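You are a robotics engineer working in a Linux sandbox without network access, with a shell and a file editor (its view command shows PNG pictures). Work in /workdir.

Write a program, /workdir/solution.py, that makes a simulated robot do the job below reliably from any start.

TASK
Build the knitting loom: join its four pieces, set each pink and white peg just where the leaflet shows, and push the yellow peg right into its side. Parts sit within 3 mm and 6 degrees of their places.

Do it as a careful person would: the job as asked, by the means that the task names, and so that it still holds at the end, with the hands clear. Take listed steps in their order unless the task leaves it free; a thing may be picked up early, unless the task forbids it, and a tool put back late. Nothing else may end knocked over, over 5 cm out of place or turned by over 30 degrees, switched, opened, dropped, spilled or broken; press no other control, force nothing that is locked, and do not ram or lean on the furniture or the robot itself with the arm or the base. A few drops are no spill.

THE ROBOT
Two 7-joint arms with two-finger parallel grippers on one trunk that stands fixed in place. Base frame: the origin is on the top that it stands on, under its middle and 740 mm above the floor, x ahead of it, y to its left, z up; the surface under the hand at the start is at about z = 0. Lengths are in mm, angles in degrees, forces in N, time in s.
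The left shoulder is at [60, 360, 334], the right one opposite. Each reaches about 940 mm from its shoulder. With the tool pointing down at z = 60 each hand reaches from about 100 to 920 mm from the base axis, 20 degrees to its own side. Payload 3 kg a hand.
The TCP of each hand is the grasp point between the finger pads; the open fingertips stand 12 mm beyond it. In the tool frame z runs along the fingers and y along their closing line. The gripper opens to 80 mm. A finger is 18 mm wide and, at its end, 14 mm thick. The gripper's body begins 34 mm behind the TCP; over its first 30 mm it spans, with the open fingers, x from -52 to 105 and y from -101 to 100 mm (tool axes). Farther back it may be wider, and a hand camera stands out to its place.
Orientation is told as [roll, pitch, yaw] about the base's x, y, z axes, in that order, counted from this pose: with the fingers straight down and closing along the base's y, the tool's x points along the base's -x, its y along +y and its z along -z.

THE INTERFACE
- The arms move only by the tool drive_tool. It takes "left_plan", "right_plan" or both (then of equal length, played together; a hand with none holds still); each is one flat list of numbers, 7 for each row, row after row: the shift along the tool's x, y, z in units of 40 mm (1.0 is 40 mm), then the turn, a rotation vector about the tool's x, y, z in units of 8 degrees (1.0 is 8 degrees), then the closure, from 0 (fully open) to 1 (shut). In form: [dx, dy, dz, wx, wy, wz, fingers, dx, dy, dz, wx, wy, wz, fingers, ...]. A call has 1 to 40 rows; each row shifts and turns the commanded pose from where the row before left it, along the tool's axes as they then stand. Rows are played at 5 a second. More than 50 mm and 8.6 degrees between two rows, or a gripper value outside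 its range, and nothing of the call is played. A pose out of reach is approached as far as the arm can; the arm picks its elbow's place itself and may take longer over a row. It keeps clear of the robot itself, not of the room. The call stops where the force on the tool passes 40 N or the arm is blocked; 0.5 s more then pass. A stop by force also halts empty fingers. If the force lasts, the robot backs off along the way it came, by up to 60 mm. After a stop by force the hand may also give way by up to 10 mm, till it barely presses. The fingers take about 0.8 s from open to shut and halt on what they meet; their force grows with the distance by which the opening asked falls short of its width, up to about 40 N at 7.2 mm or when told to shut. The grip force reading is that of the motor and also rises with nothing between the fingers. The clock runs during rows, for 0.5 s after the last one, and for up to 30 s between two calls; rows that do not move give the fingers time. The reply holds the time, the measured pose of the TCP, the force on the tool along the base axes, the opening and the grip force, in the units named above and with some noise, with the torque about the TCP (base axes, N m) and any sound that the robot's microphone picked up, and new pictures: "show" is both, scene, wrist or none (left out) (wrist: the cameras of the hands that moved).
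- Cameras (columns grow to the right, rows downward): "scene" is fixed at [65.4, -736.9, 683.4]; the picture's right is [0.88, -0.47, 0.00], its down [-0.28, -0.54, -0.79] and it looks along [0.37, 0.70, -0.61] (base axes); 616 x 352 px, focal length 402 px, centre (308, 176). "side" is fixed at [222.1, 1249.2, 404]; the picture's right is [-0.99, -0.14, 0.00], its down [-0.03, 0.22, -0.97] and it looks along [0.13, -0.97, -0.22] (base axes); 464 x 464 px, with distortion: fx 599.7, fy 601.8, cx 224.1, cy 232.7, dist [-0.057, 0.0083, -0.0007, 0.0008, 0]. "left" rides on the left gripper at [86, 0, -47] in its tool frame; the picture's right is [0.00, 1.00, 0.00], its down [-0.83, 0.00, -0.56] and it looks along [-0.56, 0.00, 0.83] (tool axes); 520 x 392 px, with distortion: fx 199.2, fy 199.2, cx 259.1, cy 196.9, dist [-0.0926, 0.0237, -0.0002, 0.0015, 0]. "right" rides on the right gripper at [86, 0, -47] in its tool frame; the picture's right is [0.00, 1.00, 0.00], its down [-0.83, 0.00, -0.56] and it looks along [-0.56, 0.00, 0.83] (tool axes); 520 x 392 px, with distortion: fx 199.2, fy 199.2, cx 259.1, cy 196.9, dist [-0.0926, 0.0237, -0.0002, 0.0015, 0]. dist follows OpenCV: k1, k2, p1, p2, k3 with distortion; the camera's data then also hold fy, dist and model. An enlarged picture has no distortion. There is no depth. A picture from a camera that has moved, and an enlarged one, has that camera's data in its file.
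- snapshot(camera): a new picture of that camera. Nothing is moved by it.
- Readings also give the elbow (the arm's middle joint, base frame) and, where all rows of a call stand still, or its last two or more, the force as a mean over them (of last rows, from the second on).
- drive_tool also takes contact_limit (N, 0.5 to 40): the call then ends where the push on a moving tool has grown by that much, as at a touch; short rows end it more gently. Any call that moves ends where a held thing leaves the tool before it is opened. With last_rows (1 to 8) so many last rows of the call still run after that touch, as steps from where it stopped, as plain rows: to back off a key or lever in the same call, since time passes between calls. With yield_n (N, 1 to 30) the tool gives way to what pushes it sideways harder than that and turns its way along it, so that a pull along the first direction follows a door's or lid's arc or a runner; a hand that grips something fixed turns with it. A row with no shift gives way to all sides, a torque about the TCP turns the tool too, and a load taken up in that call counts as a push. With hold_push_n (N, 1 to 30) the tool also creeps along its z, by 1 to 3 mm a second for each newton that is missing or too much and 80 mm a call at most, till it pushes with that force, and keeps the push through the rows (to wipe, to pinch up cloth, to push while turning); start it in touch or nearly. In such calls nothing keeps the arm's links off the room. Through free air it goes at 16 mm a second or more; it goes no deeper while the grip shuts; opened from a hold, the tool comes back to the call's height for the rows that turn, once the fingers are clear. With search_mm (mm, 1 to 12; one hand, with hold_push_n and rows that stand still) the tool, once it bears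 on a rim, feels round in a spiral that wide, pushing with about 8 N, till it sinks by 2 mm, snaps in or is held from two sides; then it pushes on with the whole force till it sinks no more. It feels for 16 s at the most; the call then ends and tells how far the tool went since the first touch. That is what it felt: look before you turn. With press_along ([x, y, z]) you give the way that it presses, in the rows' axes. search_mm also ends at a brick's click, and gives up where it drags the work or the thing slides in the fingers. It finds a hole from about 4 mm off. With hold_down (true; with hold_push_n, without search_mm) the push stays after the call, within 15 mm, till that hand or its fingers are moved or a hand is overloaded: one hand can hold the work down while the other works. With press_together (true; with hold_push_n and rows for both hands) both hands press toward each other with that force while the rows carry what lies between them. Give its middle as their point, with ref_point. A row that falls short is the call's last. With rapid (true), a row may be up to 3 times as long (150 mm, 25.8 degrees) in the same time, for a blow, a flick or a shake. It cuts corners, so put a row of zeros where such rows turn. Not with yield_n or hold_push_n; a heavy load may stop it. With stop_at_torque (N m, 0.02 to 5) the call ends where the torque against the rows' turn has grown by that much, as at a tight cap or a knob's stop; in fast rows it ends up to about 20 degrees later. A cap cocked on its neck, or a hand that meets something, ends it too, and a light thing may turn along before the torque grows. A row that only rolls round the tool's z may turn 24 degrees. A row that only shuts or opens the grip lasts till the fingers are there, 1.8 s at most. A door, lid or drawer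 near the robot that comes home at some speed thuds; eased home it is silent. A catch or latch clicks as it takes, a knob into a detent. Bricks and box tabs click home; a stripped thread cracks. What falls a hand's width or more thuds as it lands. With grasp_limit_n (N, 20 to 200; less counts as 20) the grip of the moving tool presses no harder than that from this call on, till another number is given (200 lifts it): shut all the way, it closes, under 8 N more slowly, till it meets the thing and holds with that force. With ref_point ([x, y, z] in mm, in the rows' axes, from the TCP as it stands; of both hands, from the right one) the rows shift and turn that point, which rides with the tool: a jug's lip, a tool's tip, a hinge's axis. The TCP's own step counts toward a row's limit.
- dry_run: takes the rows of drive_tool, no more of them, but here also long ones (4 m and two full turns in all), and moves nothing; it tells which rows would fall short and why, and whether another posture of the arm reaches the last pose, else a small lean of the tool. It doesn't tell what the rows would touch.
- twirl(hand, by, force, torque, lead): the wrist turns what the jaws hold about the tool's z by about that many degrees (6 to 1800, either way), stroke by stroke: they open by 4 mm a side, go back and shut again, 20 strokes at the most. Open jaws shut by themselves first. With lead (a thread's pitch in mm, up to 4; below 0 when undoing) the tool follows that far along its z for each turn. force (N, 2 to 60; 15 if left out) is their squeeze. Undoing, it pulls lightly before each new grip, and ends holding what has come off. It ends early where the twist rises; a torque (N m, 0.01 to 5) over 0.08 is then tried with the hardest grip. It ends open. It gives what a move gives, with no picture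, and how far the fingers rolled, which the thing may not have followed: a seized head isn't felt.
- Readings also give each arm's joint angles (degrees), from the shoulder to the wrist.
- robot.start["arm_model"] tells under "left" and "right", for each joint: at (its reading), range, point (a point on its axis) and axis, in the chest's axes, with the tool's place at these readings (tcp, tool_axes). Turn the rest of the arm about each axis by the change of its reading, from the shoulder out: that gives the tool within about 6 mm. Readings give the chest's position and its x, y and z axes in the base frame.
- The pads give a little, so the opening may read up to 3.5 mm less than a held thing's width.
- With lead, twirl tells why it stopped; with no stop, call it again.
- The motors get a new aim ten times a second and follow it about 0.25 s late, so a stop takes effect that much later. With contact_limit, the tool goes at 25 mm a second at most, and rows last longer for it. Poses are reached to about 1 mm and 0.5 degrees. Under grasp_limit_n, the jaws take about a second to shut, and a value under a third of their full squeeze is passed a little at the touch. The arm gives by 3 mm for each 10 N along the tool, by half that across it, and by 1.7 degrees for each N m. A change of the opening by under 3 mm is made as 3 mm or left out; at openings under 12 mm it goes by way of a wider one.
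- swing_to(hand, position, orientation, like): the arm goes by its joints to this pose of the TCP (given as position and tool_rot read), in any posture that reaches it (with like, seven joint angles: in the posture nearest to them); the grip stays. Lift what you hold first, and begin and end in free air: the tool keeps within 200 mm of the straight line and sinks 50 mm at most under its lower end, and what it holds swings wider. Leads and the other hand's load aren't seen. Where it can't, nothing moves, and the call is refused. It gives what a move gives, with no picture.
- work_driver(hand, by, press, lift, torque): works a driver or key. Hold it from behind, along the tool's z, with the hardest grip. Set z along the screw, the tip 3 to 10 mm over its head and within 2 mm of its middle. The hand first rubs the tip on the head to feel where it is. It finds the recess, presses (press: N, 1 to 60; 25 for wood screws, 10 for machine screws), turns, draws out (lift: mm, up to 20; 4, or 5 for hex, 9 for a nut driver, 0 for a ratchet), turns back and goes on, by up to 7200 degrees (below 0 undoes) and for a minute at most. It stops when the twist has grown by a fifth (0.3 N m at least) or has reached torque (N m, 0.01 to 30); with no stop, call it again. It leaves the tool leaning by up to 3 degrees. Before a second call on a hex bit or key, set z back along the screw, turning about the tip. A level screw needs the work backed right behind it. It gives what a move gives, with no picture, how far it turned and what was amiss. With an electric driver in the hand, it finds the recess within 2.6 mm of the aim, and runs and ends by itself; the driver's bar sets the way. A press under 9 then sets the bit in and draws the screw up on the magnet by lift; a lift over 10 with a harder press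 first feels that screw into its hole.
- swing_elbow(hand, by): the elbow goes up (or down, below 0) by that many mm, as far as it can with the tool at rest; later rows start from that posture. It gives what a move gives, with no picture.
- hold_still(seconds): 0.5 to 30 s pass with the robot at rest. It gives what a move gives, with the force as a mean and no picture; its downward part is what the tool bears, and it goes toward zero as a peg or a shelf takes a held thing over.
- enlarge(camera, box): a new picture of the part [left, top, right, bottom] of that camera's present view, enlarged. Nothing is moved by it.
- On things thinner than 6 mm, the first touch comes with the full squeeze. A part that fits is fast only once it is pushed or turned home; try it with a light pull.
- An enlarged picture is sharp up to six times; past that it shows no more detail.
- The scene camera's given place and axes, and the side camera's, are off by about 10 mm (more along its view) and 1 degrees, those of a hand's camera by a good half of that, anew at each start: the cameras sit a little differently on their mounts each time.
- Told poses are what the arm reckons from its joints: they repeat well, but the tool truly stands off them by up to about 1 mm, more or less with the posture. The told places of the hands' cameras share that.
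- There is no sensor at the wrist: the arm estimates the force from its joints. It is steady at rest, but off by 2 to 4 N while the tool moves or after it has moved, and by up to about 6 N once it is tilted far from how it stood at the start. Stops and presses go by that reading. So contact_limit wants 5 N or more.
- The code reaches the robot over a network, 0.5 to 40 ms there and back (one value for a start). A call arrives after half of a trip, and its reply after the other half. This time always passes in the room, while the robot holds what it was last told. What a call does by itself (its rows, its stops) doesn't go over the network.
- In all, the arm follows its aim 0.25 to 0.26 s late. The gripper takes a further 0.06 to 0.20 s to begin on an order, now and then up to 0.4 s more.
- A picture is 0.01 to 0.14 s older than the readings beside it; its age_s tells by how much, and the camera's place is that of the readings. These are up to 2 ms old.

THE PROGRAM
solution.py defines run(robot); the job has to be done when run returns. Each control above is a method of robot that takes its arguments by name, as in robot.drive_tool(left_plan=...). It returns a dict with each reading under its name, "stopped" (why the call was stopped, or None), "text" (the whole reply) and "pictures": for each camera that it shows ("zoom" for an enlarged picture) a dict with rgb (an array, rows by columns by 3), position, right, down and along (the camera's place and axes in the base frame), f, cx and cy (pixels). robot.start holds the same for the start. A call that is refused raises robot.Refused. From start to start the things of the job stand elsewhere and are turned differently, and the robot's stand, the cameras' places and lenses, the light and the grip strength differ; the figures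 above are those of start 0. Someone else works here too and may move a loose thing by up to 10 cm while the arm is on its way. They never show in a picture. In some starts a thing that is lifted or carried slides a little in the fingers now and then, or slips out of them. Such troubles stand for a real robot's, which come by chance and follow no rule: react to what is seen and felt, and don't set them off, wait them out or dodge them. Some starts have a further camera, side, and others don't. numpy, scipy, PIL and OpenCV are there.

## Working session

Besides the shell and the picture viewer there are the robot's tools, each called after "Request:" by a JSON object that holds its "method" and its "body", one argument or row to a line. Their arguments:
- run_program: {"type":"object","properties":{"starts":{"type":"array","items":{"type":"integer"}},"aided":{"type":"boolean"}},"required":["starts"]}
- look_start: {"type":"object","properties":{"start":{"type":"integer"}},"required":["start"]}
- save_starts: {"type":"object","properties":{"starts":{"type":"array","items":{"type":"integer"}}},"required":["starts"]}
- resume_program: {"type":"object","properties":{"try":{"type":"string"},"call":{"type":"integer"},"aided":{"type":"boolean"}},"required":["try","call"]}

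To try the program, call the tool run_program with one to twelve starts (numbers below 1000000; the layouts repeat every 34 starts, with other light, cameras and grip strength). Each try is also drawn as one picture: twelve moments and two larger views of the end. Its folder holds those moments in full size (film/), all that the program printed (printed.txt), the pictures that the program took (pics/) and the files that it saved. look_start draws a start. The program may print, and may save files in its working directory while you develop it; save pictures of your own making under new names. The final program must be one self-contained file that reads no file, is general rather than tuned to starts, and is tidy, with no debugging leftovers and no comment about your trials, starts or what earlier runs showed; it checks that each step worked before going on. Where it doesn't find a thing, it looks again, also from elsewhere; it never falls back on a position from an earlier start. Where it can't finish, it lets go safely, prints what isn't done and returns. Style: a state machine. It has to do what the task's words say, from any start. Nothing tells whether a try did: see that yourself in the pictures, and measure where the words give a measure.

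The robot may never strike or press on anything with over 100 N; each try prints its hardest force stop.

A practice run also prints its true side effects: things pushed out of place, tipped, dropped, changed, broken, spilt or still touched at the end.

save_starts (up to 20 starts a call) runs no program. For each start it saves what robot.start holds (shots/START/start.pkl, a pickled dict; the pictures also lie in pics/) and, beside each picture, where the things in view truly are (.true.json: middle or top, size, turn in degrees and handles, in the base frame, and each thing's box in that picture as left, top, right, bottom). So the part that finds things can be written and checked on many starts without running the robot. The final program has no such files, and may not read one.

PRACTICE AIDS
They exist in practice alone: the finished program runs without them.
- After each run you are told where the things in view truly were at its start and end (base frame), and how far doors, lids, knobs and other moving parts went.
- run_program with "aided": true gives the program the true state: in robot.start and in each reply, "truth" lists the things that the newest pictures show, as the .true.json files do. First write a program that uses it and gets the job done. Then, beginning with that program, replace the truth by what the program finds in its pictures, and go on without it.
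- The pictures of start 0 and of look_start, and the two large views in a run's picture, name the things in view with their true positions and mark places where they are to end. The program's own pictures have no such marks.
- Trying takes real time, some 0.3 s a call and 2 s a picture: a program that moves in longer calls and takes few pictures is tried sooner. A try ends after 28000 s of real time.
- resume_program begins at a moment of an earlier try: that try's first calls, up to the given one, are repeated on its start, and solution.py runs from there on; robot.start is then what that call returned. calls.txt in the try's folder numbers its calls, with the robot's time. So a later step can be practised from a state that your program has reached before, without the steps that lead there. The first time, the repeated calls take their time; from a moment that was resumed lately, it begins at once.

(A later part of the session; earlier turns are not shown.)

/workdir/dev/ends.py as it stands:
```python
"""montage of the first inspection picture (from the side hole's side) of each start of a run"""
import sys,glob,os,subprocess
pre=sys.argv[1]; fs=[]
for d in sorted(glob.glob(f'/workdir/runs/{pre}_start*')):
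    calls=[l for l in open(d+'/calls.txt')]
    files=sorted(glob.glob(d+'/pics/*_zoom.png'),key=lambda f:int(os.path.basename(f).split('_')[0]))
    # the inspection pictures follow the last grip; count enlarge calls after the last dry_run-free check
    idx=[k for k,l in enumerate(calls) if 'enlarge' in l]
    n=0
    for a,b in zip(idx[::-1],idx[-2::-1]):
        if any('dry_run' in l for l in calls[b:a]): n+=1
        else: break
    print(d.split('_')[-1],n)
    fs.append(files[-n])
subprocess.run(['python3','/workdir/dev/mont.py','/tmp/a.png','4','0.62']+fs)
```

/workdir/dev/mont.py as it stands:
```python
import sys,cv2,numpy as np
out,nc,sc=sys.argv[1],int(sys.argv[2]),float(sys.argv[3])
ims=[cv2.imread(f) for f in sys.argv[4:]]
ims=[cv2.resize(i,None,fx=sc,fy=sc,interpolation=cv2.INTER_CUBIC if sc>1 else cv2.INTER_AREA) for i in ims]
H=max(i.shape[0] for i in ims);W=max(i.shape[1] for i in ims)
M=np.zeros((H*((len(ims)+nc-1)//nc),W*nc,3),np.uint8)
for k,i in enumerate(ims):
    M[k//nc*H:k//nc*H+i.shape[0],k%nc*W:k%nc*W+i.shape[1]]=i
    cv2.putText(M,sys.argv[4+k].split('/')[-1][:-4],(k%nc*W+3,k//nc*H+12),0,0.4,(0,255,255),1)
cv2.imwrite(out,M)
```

View /tmp/a.png

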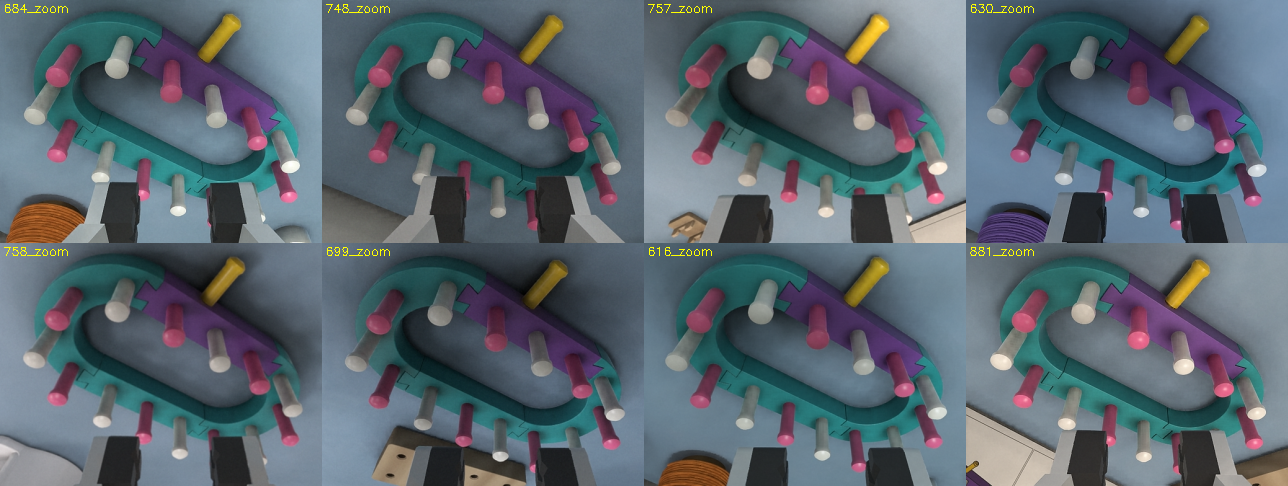

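Request:
{"method": "run_program", "body": {
  "starts": [278,279,280,281,282,283,284,285]
}}

```text
start 278: the program ran to its end; ended at 851 s after 685 calls; force stops 0; side effects: none; picture: runs/087_start278/film.png
truly, at the start (base frame, mm): knitting loom bar middle [213.0, -267.0, 11.0], turned -93.0 degrees; knitting loom bar middle [276.0, -90.0, 11.0], turned -149.0 degrees; knitting loom bend middle [230.0, 40.0, 11.0], turned 90.0 degrees; knitting loom bend middle [357.0, -255.0, 11.0], turned -173.0 degrees; loom peg middle [84.0, 179.0, 26.0], turned -130.0 degrees; loom peg middle [233.0, 203.0, 36.0], turned -89.0 degrees; loom peg middle [277.0, 247.0, 36.0], turned -89.0 degrees; loom peg middle [277.0, 203.0, 36.0], turned -89.0 degrees; loom peg middle [321.0, 248.0, 36.0], turned -89.0 degrees; loom peg middle [397.0, 87.0, 26.0], turned -141.0 degrees; loom peg middle [365.0, 249.0, 36.0], turned -89.0 degrees; loom peg middle [211.0, -453.0, 26.0], turned -7.0 degrees; loom peg middle [238.0, -585.0, 26.0], turned -81.0 degrees; loom peg middle [284.0, -335.0, 26.0], turned 57.0 degrees; loom peg middle [313.0, -452.0, 36.0], turned -90.0 degrees; loom peg middle [357.0, -408.0, 36.0], turned -90.0 degrees
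truly, at the end (base frame, mm): knitting loom bar middle [256.0, -61.0, 11.0], turned -74.0 degrees; knitting loom bar middle [352.0, -34.0, 11.0], turned -74.0 degrees; knitting loom bend middle [279.0, 39.0, 11.0], turned 106.0 degrees; knitting loom bend middle [329.0, -134.0, 11.0], turned -75.0 degrees; loom peg middle [267.0, -98.0, 34.0], turned -160.0 degrees; loom peg middle [352.0, -34.0, 34.0], turned -116.0 degrees; loom peg middle [327.0, 39.0, 34.0], turned 162.0 degrees; loom peg middle [246.0, -25.0, 34.0], turned -129.0 degrees; loom peg middle [314.0, -152.0, 34.0], turned -47.0 degrees; loom peg middle [257.0, 46.0, 34.0], turned 180.0 degrees; loom peg middle [369.0, -109.0, 34.0], turned -144.0 degrees; loom peg middle [294.0, 57.0, 34.0], turned -134.0 degrees; loom peg middle [256.0, -61.0, 34.0], turned 35.0 degrees; loom peg middle [342.0, 2.0, 34.0], turned -18.0 degrees; loom peg middle [280.0, -134.0, 34.0], turned 34.0 degrees; loom peg middle [239.0, 13.0, 34.0], turned -46.0 degrees
CARRY: the left hand did not arrive: stopped in row 5 (left hand): the held thing left the tool; the commanded pose is now the measured one
The loom is built.

start 279: the program ran to its end; ended at 979 s after 709 calls; force stops 0; side effects: none; picture: runs/087_start279/film.png
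truly, at the start (base frame, mm): knitting loom bar middle [261.0, -302.0, 11.0], turned 12.0 degrees; knitting loom bar middle [246.0, -138.0, 11.0], turned 7.0 degrees; knitting loom bend middle [397.0, 165.0, 11.0], turned -18.0 degrees; knitting loom bend middle [311.0, -413.0, 11.0], turned -90.0 degrees; loom peg middle [214.0, 142.0, 26.0], turned 100.0 degrees; loom peg middle [166.0, -1.0, 36.0], turned -73.0 degrees; loom peg middle [239.0, 182.0, 26.0], turned -129.0 degrees; loom peg middle [208.0, 12.0, 36.0], turned -73.0 degrees; loom peg middle [237.0, 67.0, 36.0], turned -73.0 degrees; loom peg middle [250.0, 25.0, 36.0], turned -73.0 degrees; loom peg middle [279.0, 80.0, 36.0], turned -73.0 degrees; loom peg middle [187.0, -381.0, 26.0], turned -175.0 degrees; loom peg middle [194.0, -552.0, 26.0], turned 42.0 degrees; loom peg middle [379.0, -510.0, 36.0], turned -93.0 degrees; loom peg middle [377.0, -554.0, 36.0], turned -93.0 degrees; loom peg middle [423.0, -512.0, 36.0], turned -93.0 degrees
truly, at the end (base frame, mm): knitting loom bar middle [429.0, 154.0, 11.0], turned -30.0 degrees; knitting loom bar middle [479.0, 240.0, 11.0], turned 150.0 degrees; knitting loom bend middle [531.0, 152.0, 11.0], turned -30.0 degrees; knitting loom bend middle [376.0, 241.0, 11.0], turned 150.0 degrees; loom peg middle [534.0, 129.0, 34.0], turned 71.0 degrees; loom peg middle [543.0, 199.0, 34.0], turned 19.0 degrees; loom peg middle [410.0, 274.0, 34.0], turned -145.0 degrees; loom peg middle [479.0, 240.0, 34.0], turned 0.0 degrees; loom peg middle [462.0, 135.0, 34.0], turned -44.0 degrees; loom peg middle [354.0, 231.0, 34.0], turned -39.0 degrees; loom peg middle [396.0, 172.0, 34.0], turned -42.0 degrees; loom peg middle [373.0, 265.0, 34.0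], turned -134.0 degrees; loom peg middle [497.0, 119.0, 34.0], turned 73.0 degrees; loom peg middle [553.0, 162.0, 34.0], turned -38.0 degrees; loom peg middle [364.0, 194.0, 34.0], turned 14.0 degrees; loom peg middle [429.0, 154.0, 34.0], turned -23.0 degrees
FETCH: the teal bar is not where it was
The loom is built.

start 280: the program ran to its end; ended at 893 s after 673 calls; force stops 0; side effects: none; picture: runs/087_start280/film.png
truly, at the start (base frame, mm): knitting loom bar middle [203.0, -288.0, 11.0], turned 81.0 degrees; knitting loom bar middle [360.0, -407.0, 11.0], turned -121.0 degrees; knitting loom bend middle [499.0, -89.0, 11.0], turned -28.0 degrees; knitting loom bend middle [123.0, -582.0, 11.0], turned 162.0 degrees; loom peg middle [172.0, -22.0, 26.0], turned 85.0 degrees; loom peg middle [159.0, -91.0, 36.0], turned -112.0 degrees; loom peg middle [217.0, -66.0, 36.0], turned -112.0 degrees; loom peg middle [200.0, -107.0, 36.0], turned -112.0 degrees; loom peg middle [257.0, -82.0, 36.0], turned -112.0 degrees; loom peg middle [330.0, -231.0, 26.0], turned 174.0 degrees; loom peg middle [298.0, -99.0, 36.0], turned -112.0 degrees; loom peg middle [258.0, -729.0, 36.0], turned -95.0 degrees; loom peg middle [161.0, -686.0, 26.0], turned 131.0 degrees; loom peg middle [342.0, -635.0, 26.0], turned -119.0 degrees; loom peg middle [298.0, -777.0, 36.0], turned -95.0 degrees; loom peg middle [346.0, -737.0, 36.0], turned -95.0 degrees
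truly, at the end (base frame, mm): knitting loom bar middle [374.0, 148.0, 11.0], turned -88.0 degrees; knitting loom bar middle [474.0, 150.0, 11.0], turned -88.0 degrees; knitting loom bend middle [427.0, 59.0, 11.0], turned -89.0 degrees; knitting loom bend middle [421.0, 239.0, 11.0], turned 92.0 degrees; loom peg middle [473.0, 74.0, 34.0], turned 162.0 degrees; loom peg middle [376.0, 110.0, 34.0], turned -115.0 degrees; loom peg middle [474.0, 150.0, 34.0], turned -77.0 degrees; loom peg middle [468.0, 227.0, 34.0], turned -51.0 degrees; loom peg middle [402.0, 252.0, 34.0], turned -95.0 degrees; loom peg middle [373.0, 186.0, 34.0], turned -155.0 degrees; loom peg middle [408.0, 45.0, 34.0], turned -117.0 degrees; loom peg middle [473.0, 188.0, 34.0], turned 12.0 degrees; loom peg middle [380.0, 72.0, 34.0], turned -93.0 degrees; loom peg middle [475.0, 112.0, 34.0], turned -32.0 degrees; loom peg middle [374.0, 148.0, 34.0], turned 0.0 degrees; loom peg middle [376.0, 224.0, 34.0], turned -11.0 degrees
CARRY: the right hand did not arrive: stopped in row 4 (right hand): the held thing left the tool; the commanded pose is now the measured one
The loom is built.

start 281: the program ran to its end; ended at 846 s after 619 calls; force stops 0; side effects: none; picture: runs/087_start281/film.png
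truly, at the start (base frame, mm): knitting loom bar middle [213.0, -254.0, 11.0], turned 132.0 degrees; knitting loom bar middle [219.0, -402.0, 11.0], turned -57.0 degrees; knitting loom bend middle [361.0, -271.0, 11.0], turned -101.0 degrees; knitting loom bend middle [415.0, -514.0, 11.0], turned -90.0 degrees; loom peg middle [66.0, -184.0, 26.0], turned 152.0 degrees; loom peg middle [281.0, -78.0, 36.0], turned -113.0 degrees; loom peg middle [338.0, -55.0, 36.0], turned -113.0 degrees; loom peg middle [321.0, -95.0, 36.0], turned -113.0 degrees; loom peg middle [379.0, -72.0, 36.0], turned -113.0 degrees; loom peg middle [361.0, -113.0, 36.0], turned -113.0 degrees; loom peg middle [419.0, -90.0, 36.0], turned -113.0 degrees; loom peg middle [246.0, -723.0, 36.0], turned -92.0 degrees; loom peg middle [107.0, -685.0, 26.0], turned 58.0 degrees; loom peg middle [237.0, -640.0, 26.0], turned -63.0 degrees; loom peg middle [288.0, -769.0, 36.0], turned -92.0 degrees; loom peg middle [334.0, -726.0, 36.0], turned -92.0 degrees
truly, at the end (base frame, mm): knitting loom bar middle [374.0, 170.0, 11.0], turned -89.0 degrees; knitting loom bar middle [474.0, 169.0, 11.0], turned 91.0 degrees; knitting loom bend middle [423.0, 259.0, 11.0], turned 90.0 degrees; knitting loom bend middle [425.0, 80.0, 11.0], turned -90.0 degrees; loom peg middle [474.0, 170.0, 34.0], turned -176.0 degrees; loom peg middle [404.0, 273.0, 34.0], turned -132.0 degrees; loom peg middle [374.0, 207.0, 34.0], turned -133.0 degrees; loom peg middle [469.0, 246.0, 34.0], turned -136.0 degrees; loom peg middle [471.0, 93.0, 34.0], turned -149.0 degrees; loom peg middle [405.0, 66.0, 34.0], turned -104.0 degrees; loom peg middle [375.0, 132.0, 34.0], turned -84.0 degrees; loom peg middle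 [374.0, 170.0, 34.0], turned 64.0 degrees; loom peg middle [474.0, 207.0, 34.0], turned 178.0 degrees; loom peg middle [379.0, 93.0, 34.0], turned 54.0 degrees; loom peg middle [377.0, 246.0, 34.0], turned -5.0 degrees; loom peg middle [442.0, 273.0, 34.0], turned 101.0 degrees
The loom is built.

start 282: the program ran to its end; ended at 970 s after 742 calls; force stops 0; side effects: none; picture: runs/087_start282/film.png
truly, at the start (base frame, mm): knitting loom bar middle [215.0, -573.0, 11.0], turned 92.0 degrees; knitting loom bar middle [244.0, -369.0, 11.0], turned -102.0 degrees; knitting loom bend middle [378.0, -583.0, 11.0], turned -50.0 degrees; knitting loom bend middle [101.0, -570.0, 11.0], turned 109.0 degrees; loom peg middle [150.0, -200.0, 26.0], turned 159.0 degrees; loom peg middle [243.0, -216.0, 36.0], turned -90.0 degrees; loom peg middle [288.0, -172.0, 36.0], turned -90.0 degrees; loom peg middle [287.0, -216.0, 36.0], turned -90.0 degrees; loom peg middle [332.0, -173.0, 36.0], turned -90.0 degrees; loom peg middle [420.0, -253.0, 26.0], turned -86.0 degrees; loom peg middle [438.0, -160.0, 26.0], turned -13.0 degrees; loom peg middle [180.0, -690.0, 26.0], turned 166.0 degrees; loom peg middle [120.0, -871.0, 26.0], turned 172.0 degrees; loom peg middle [313.0, -808.0, 36.0], turned -90.0 degrees; loom peg middle [254.0, -744.0, 26.0], turned 11.0 degrees; loom peg middle [492.0, -651.0, 26.0], turned 0.0 degrees
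truly, at the end (base frame, mm): knitting loom bar middle [324.0, 34.0, 11.0], turned -29.0 degrees; knitting loom bar middle [373.0, 121.0, 11.0], turned -29.0 degrees; knitting loom bend middle [427.0, 34.0, 11.0], turned -29.0 degrees; knitting loom bend middle [270.0, 121.0, 11.0], turned 151.0 degrees; loom peg middle [249.0, 111.0, 34.0], turned 174.0 degrees; loom peg middle [304.0, 155.0, 34.0], turned -59.0 degrees; loom peg middle [291.0, 52.0, 34.0], turned -48.0 degrees; loom peg middle [438.0, 80.0, 34.0], turned -20.0 degrees; loom peg middle [373.0, 121.0, 34.0], turned -76.0 degrees; loom peg middle [429.0, 11.0, 34.0], turned -86.0 degrees; loom peg middle [357.0, 16.0, 34.0], turned -24.0 degrees; loom peg middle [448.0, 44.0, 34.0], turned -56.0 degrees; loom peg middle [406.0, 103.0, 34.0], turned -37.0 degrees; loom peg middle [267.0, 144.0, 34.0], turned -36.0 degrees; loom peg middle [259.0, 74.0, 34.0], turned 144.0 degrees; loom peg middle [324.0, 34.0, 34.0], turned 104.0 degrees
CARRY: the right hand did not arrive: stopped in row 17 (right hand): the held thing left the tool; the commanded pose is now the measured one
CARRY: the left hand did not arrive: stopped in row 4 (left hand): the held thing left the tool; the commanded pose is now the measured one
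The loom is built.

start 283: the program ran to its end; ended at 771 s after 621 calls; force stops 0; side effects: none; picture: runs/087_start283/film.png
truly, at the start (base frame, mm): knitting loom bar middle [345.0, -493.0, 11.0], turned 168.0 degrees; knitting loom bar middle [424.0, -210.0, 11.0], turned 49.0 degrees; knitting loom bend middle [197.0, -258.0, 11.0], turned 151.0 degrees; knitting loom bend middle [353.0, -358.0, 11.0], turned 176.0 degrees; loom peg middle [267.0, -86.0, 26.0], turned -19.0 degrees; loom peg middle [326.0, -40.0, 36.0], turned -117.0 degrees; loom peg middle [385.0, -21.0, 36.0], turned -117.0 degrees; loom peg middle [366.0, -60.0, 36.0], turned -117.0 degrees; loom peg middle [425.0, -41.0, 36.0], turned -117.0 degrees; loom peg middle [383.0, -125.0, 6.0], turned 155.0 degrees; loom peg middle [464.0, -60.0, 36.0], turned -117.0 degrees; loom peg middle [126.0, -509.0, 26.0], turned -82.0 degrees; loom peg middle [132.0, -668.0, 26.0], turned 108.0 degrees; loom peg middle [313.0, -608.0, 36.0], turned -90.0 degrees; loom peg middle [361.0, -732.0, 26.0], turned -175.0 degrees; loom peg middle [357.0, -608.0, 36.0], turned -90.0 degrees
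truly, at the end (base frame, mm): knitting loom bar middle [381.0, 171.0, 11.0], turned -60.0 degrees; knitting loom bar middle [468.0, 220.0, 11.0], turned 120.0 degrees; knitting loom bend middle [379.0, 273.0, 11.0], turned 120.0 degrees; knitting loom bend middle [469.0, 118.0, 11.0], turned -60.0 degrees; loom peg middle [400.0, 138.0, 34.0], turned 26.0 degrees; loom peg middle [503.0, 152.0, 34.0], turned -109.0 degrees; loom peg middle [426.0, 285.0, 34.0], turned -85.0 degrees; loom peg middle [468.0, 220.0, 34.0], turned -87.0 degrees; loom peg middle [459.0, 97.0, 34.0], turned -103.0 degrees; loom peg middle [356.0, 275.0, 34.0], turned -101.0 degrees; loom peg middle [362.0, 204.0, 34.0], turned -99.0 degrees; loom peg middle [389.0, 295.0, 34.0], turned -48.0 degrees; loom peg middle [493.0, 116.0, 34.0], turned -134.0 degrees; loom peg middle [346.0, 238.0, 34.0], turned 12.0 degrees; loom peg middle [449.0, 253.0, 34.0], turned -54.0 degrees; loom peg middle [423.0, 107.0, 34.0], turned 45.0 degrees
The loom is built.

start 284: the program ran to its end; ended at 889 s after 670 calls; force stops 0; side effects: none; picture: runs/087_start284/film.png
truly, at the start (base frame, mm): knitting loom bar middle [305.0, -325.0, 11.0], turned 8.0 degrees; knitting loom bar middle [287.0, -504.0, 11.0], turned 53.0 degrees; knitting loom bend middle [363.0, -241.0, 11.0], turned -97.0 degrees; knitting loom bend middle [111.0, -560.0, 11.0], turned 138.0 degrees; loom peg middle [221.0, -28.0, 26.0], turned -27.0 degrees; loom peg middle [156.0, -220.0, 26.0], turned 90.0 degrees; loom peg middle [243.0, 9.0, 26.0], turned -133.0 degrees; loom peg middle [313.0, -132.0, 36.0], turned -90.0 degrees; loom peg middle [316.0, -18.0, 26.0], turned -10.0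 degrees; loom peg middle [369.0, -173.0, 26.0], turned 163.0 degrees; loom peg middle [401.0, -88.0, 36.0], turned -90.0 degrees; loom peg middle [280.0, -614.0, 26.0], turned 91.0 degrees; loom peg middle [149.0, -699.0, 26.0], turned -131.0 degrees; loom peg middle [313.0, -708.0, 36.0], turned -90.0 degrees; loom peg middle [271.0, -837.0, 26.0], turned 103.0 degrees; loom peg middle [357.0, -708.0, 36.0], turned -90.0 degrees
truly, at the end (base frame, mm): knitting loom bar middle [375.0, 158.0, 11.0], turned -75.0 degrees; knitting loom bar middle [472.0, 182.0, 11.0], turned 105.0 degrees; knitting loom bend middle [446.0, 83.0, 11.0], turned -76.0 degrees; knitting loom bend middle [401.0, 257.0, 11.0], turned 104.0 degrees; loom peg middle [487.0, 107.0, 34.0], turned -41.0 degrees; loom peg middle [472.0, 182.0, 34.0], turned 141.0 degrees; loom peg middle [449.0, 256.0, 34.0], turned -131.0 degrees; loom peg middle [385.0, 121.0, 34.0], turned -75.0 degrees; loom peg middle [366.0, 195.0, 34.0], turned -2.0 degrees; loom peg middle [379.0, 265.0, 34.0], turned 164.0 degrees; loom peg middle [431.0, 65.0, 34.0], turned -78.0 degrees; loom peg middle [468.0, 74.0, 34.0], turned 174.0 degrees; loom peg middle [462.0, 219.0, 34.0], turned -8.0 degrees; loom peg middle [359.0, 232.0, 34.0], turned 5.0 degrees; loom peg middle [375.0, 158.0, 34.0], turned -139.0 degrees; loom peg middle [416.0, 275.0, 34.0], turned 103.0 degrees
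FETCH: the teal bend is not where it was
The loom is built.

start 285: the program ran to its end; ended at 742 s after 597 calls; force stops 0; side effects: none; picture: runs/087_start285/film.png
truly, at the start (base frame, mm): knitting loom bar middle [244.0, 139.0, 11.0], turned -111.0 degrees; knitting loom bar middle [165.0, -36.0, 11.0], turned 46.0 degrees; knitting loom bend middle [421.0, 51.0, 11.0], turned -14.0 degrees; knitting loom bend middle [368.0, 239.0, 11.0], turned 173.0 degrees; loom peg middle [263.0, 342.0, 26.0], turned 26.0 degrees; loom peg middle [288.0, 390.0, 36.0], turned -85.0 degrees; loom peg middle [327.0, 438.0, 36.0], turned -85.0 degrees; loom peg middle [331.0, 394.0, 36.0], turned -85.0 degrees; loom peg middle [371.0, 442.0, 36.0], turned -85.0 degrees; loom peg middle [375.0, 398.0, 36.0], turned -85.0 degrees; loom peg middle [415.0, 446.0, 36.0], turned -85.0 degrees; loom peg middle [144.0, -147.0, 26.0], turned 134.0 degrees; loom peg middle [77.0, -184.0, 26.0], turned -149.0 degrees; loom peg middle [226.0, -152.0, 26.0], turned -159.0 degrees; loom peg middle [304.0, -314.0, 26.0], turned -101.0 degrees; loom peg middle [357.0, -208.0, 36.0], turned -90.0 degrees
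truly, at the end (base frame, mm): knitting loom bar middle [328.0, 150.0, 11.0], turned -89.0 degrees; knitting loom bar middle [428.0, 151.0, 11.0], turned 91.0 degrees; knitting loom bend middle [380.0, 61.0, 11.0], turned -89.0 degrees; knitting loom bend middle [376.0, 240.0, 11.0], turned 91.0 degrees; loom peg middle [329.0, 112.0, 34.0], turned -8.0 degrees; loom peg middle [423.0, 228.0, 34.0], turned -135.0 degrees; loom peg middle [328.0, 187.0, 34.0], turned -178.0 degrees; loom peg middle [357.0, 253.0, 34.0], turned -136.0 degrees; loom peg middle [428.0, 151.0, 34.0], turned -98.0 degrees; loom peg middle [426.0, 74.0, 34.0], turned -105.0 degrees; loom peg middle [361.0, 47.0, 34.0], turned -150.0 degrees; loom peg middle [334.0, 73.0, 34.0], turned -168.0 degrees; loom peg middle [330.0, 226.0, 34.0], turned -161.0 degrees; loom peg middle [329.0, 150.0, 34.0], turned -112.0 degrees; loom peg middle [395.0, 254.0, 34.0], turned -44.0 degrees; loom peg middle [399.0, 47.0, 34.0], turned -155.0 degrees
The loom is built.
```

```bash
cd /workdir; cmp solution.py /tmp/solution_086.py && echo same; python3 dev/ends.py 087; cat > /tmp/w11.py <<'E'
import glob,os,re
from PIL import Image, ImageDraw
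rows=[]
for run in ('086_start272','086_start274','086_start277','087_start279','087_start284'):
    L=[l.split() for l in open(f'/workdir/runs/{run}/calls.txt')]
    calls=[int(l[0]) for l in L if l[3]=='enlarge']
    files=sorted(glob.glob(f'/workdir/runs/{run}/pics/*_zoom.png'),key=lambda f:int(os.path.basename(f).split('_')[0]))
    pm=dict(zip(calls[::-1],files[::-1]))
    holds=[int(l[0]) for l in L if l[3]=='hold_still']
    for first in holds[9::9]:
        last=[c for c in calls if c<first][-1]
        between=[l[3] for l in L if last<int(l[0])<first]
        im=Image.open(pm[last]).convert('RGB').resize((320,241)); ImageDraw.Draw(im).text((2,2),f'{run} call {last} (+{len(between)})',fill=(255,255,0)); rows.append(im)
m=Image.new('RGB',(1280,241*((len(rows)+3)//4)))
for i,c in enumerate(rows): m.paste(c,(320*(i%4),241*(i//4)))
m.save('/tmp/b.png')
E
python3 /tmp/w11.py; grep -c . runs/08[67]_start*/printed.txt | tr '\n' ' '; grep -h "left the tool" runs/08[67]_start*/printed.txt | wc -l; grep -h "not where" runs/08[67]_start*/printed.txt | wc -l
```

```text
same
start278 1
start279 2
start280 2
start281 2
start282 2
start283 1
start284 2
start285 1
runs/086_start270/printed.txt:1 runs/086_start271/printed.txt:1 runs/086_start272/printed.txt:2 runs/086_start273/printed.txt:1 runs/086_start274/printed.txt:2 runs/086_start275/printed.txt:1 runs/086_start276/printed.txt:1 runs/086_start277/printed.txt:4 runs/087_start278/printed.txt:2 runs/087_start279/printed.txt:2 runs/087_start280/printed.txt:2 runs/087_start281/printed.txt:1 runs/087_start282/printed.txt:3 runs/087_start283/printed.txt:1 runs/087_start284/printed.txt:2 runs/087_start285/printed.txt:1 6
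5
```

View /tmp/a.png

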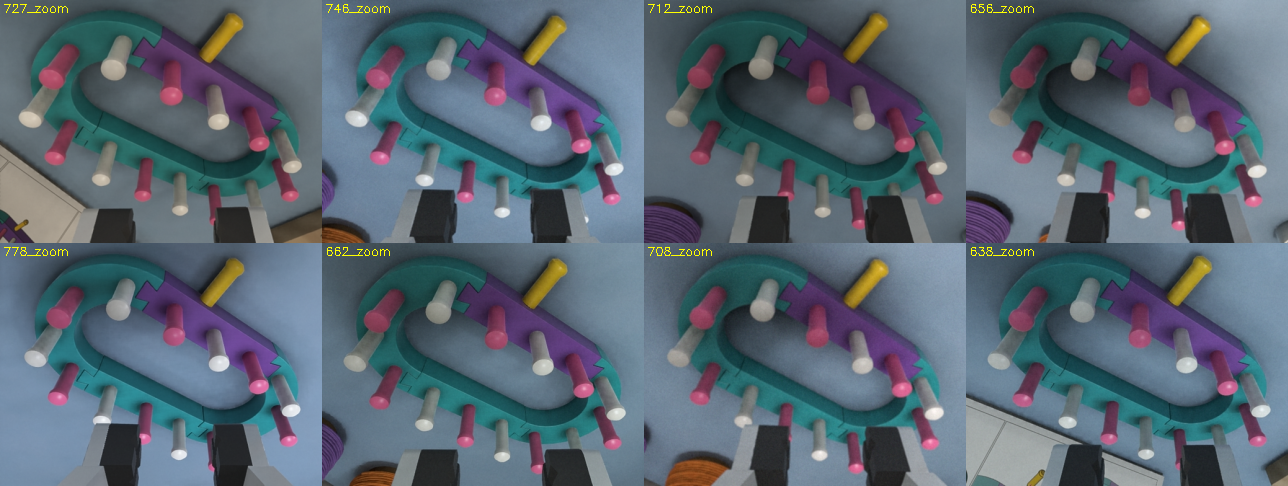

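View /tmp/b.png

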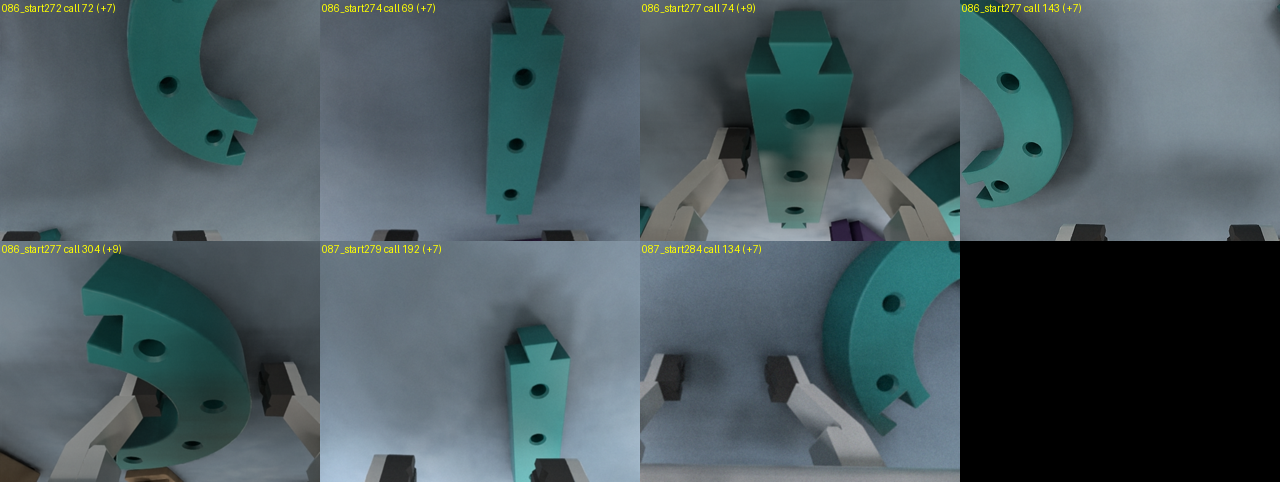

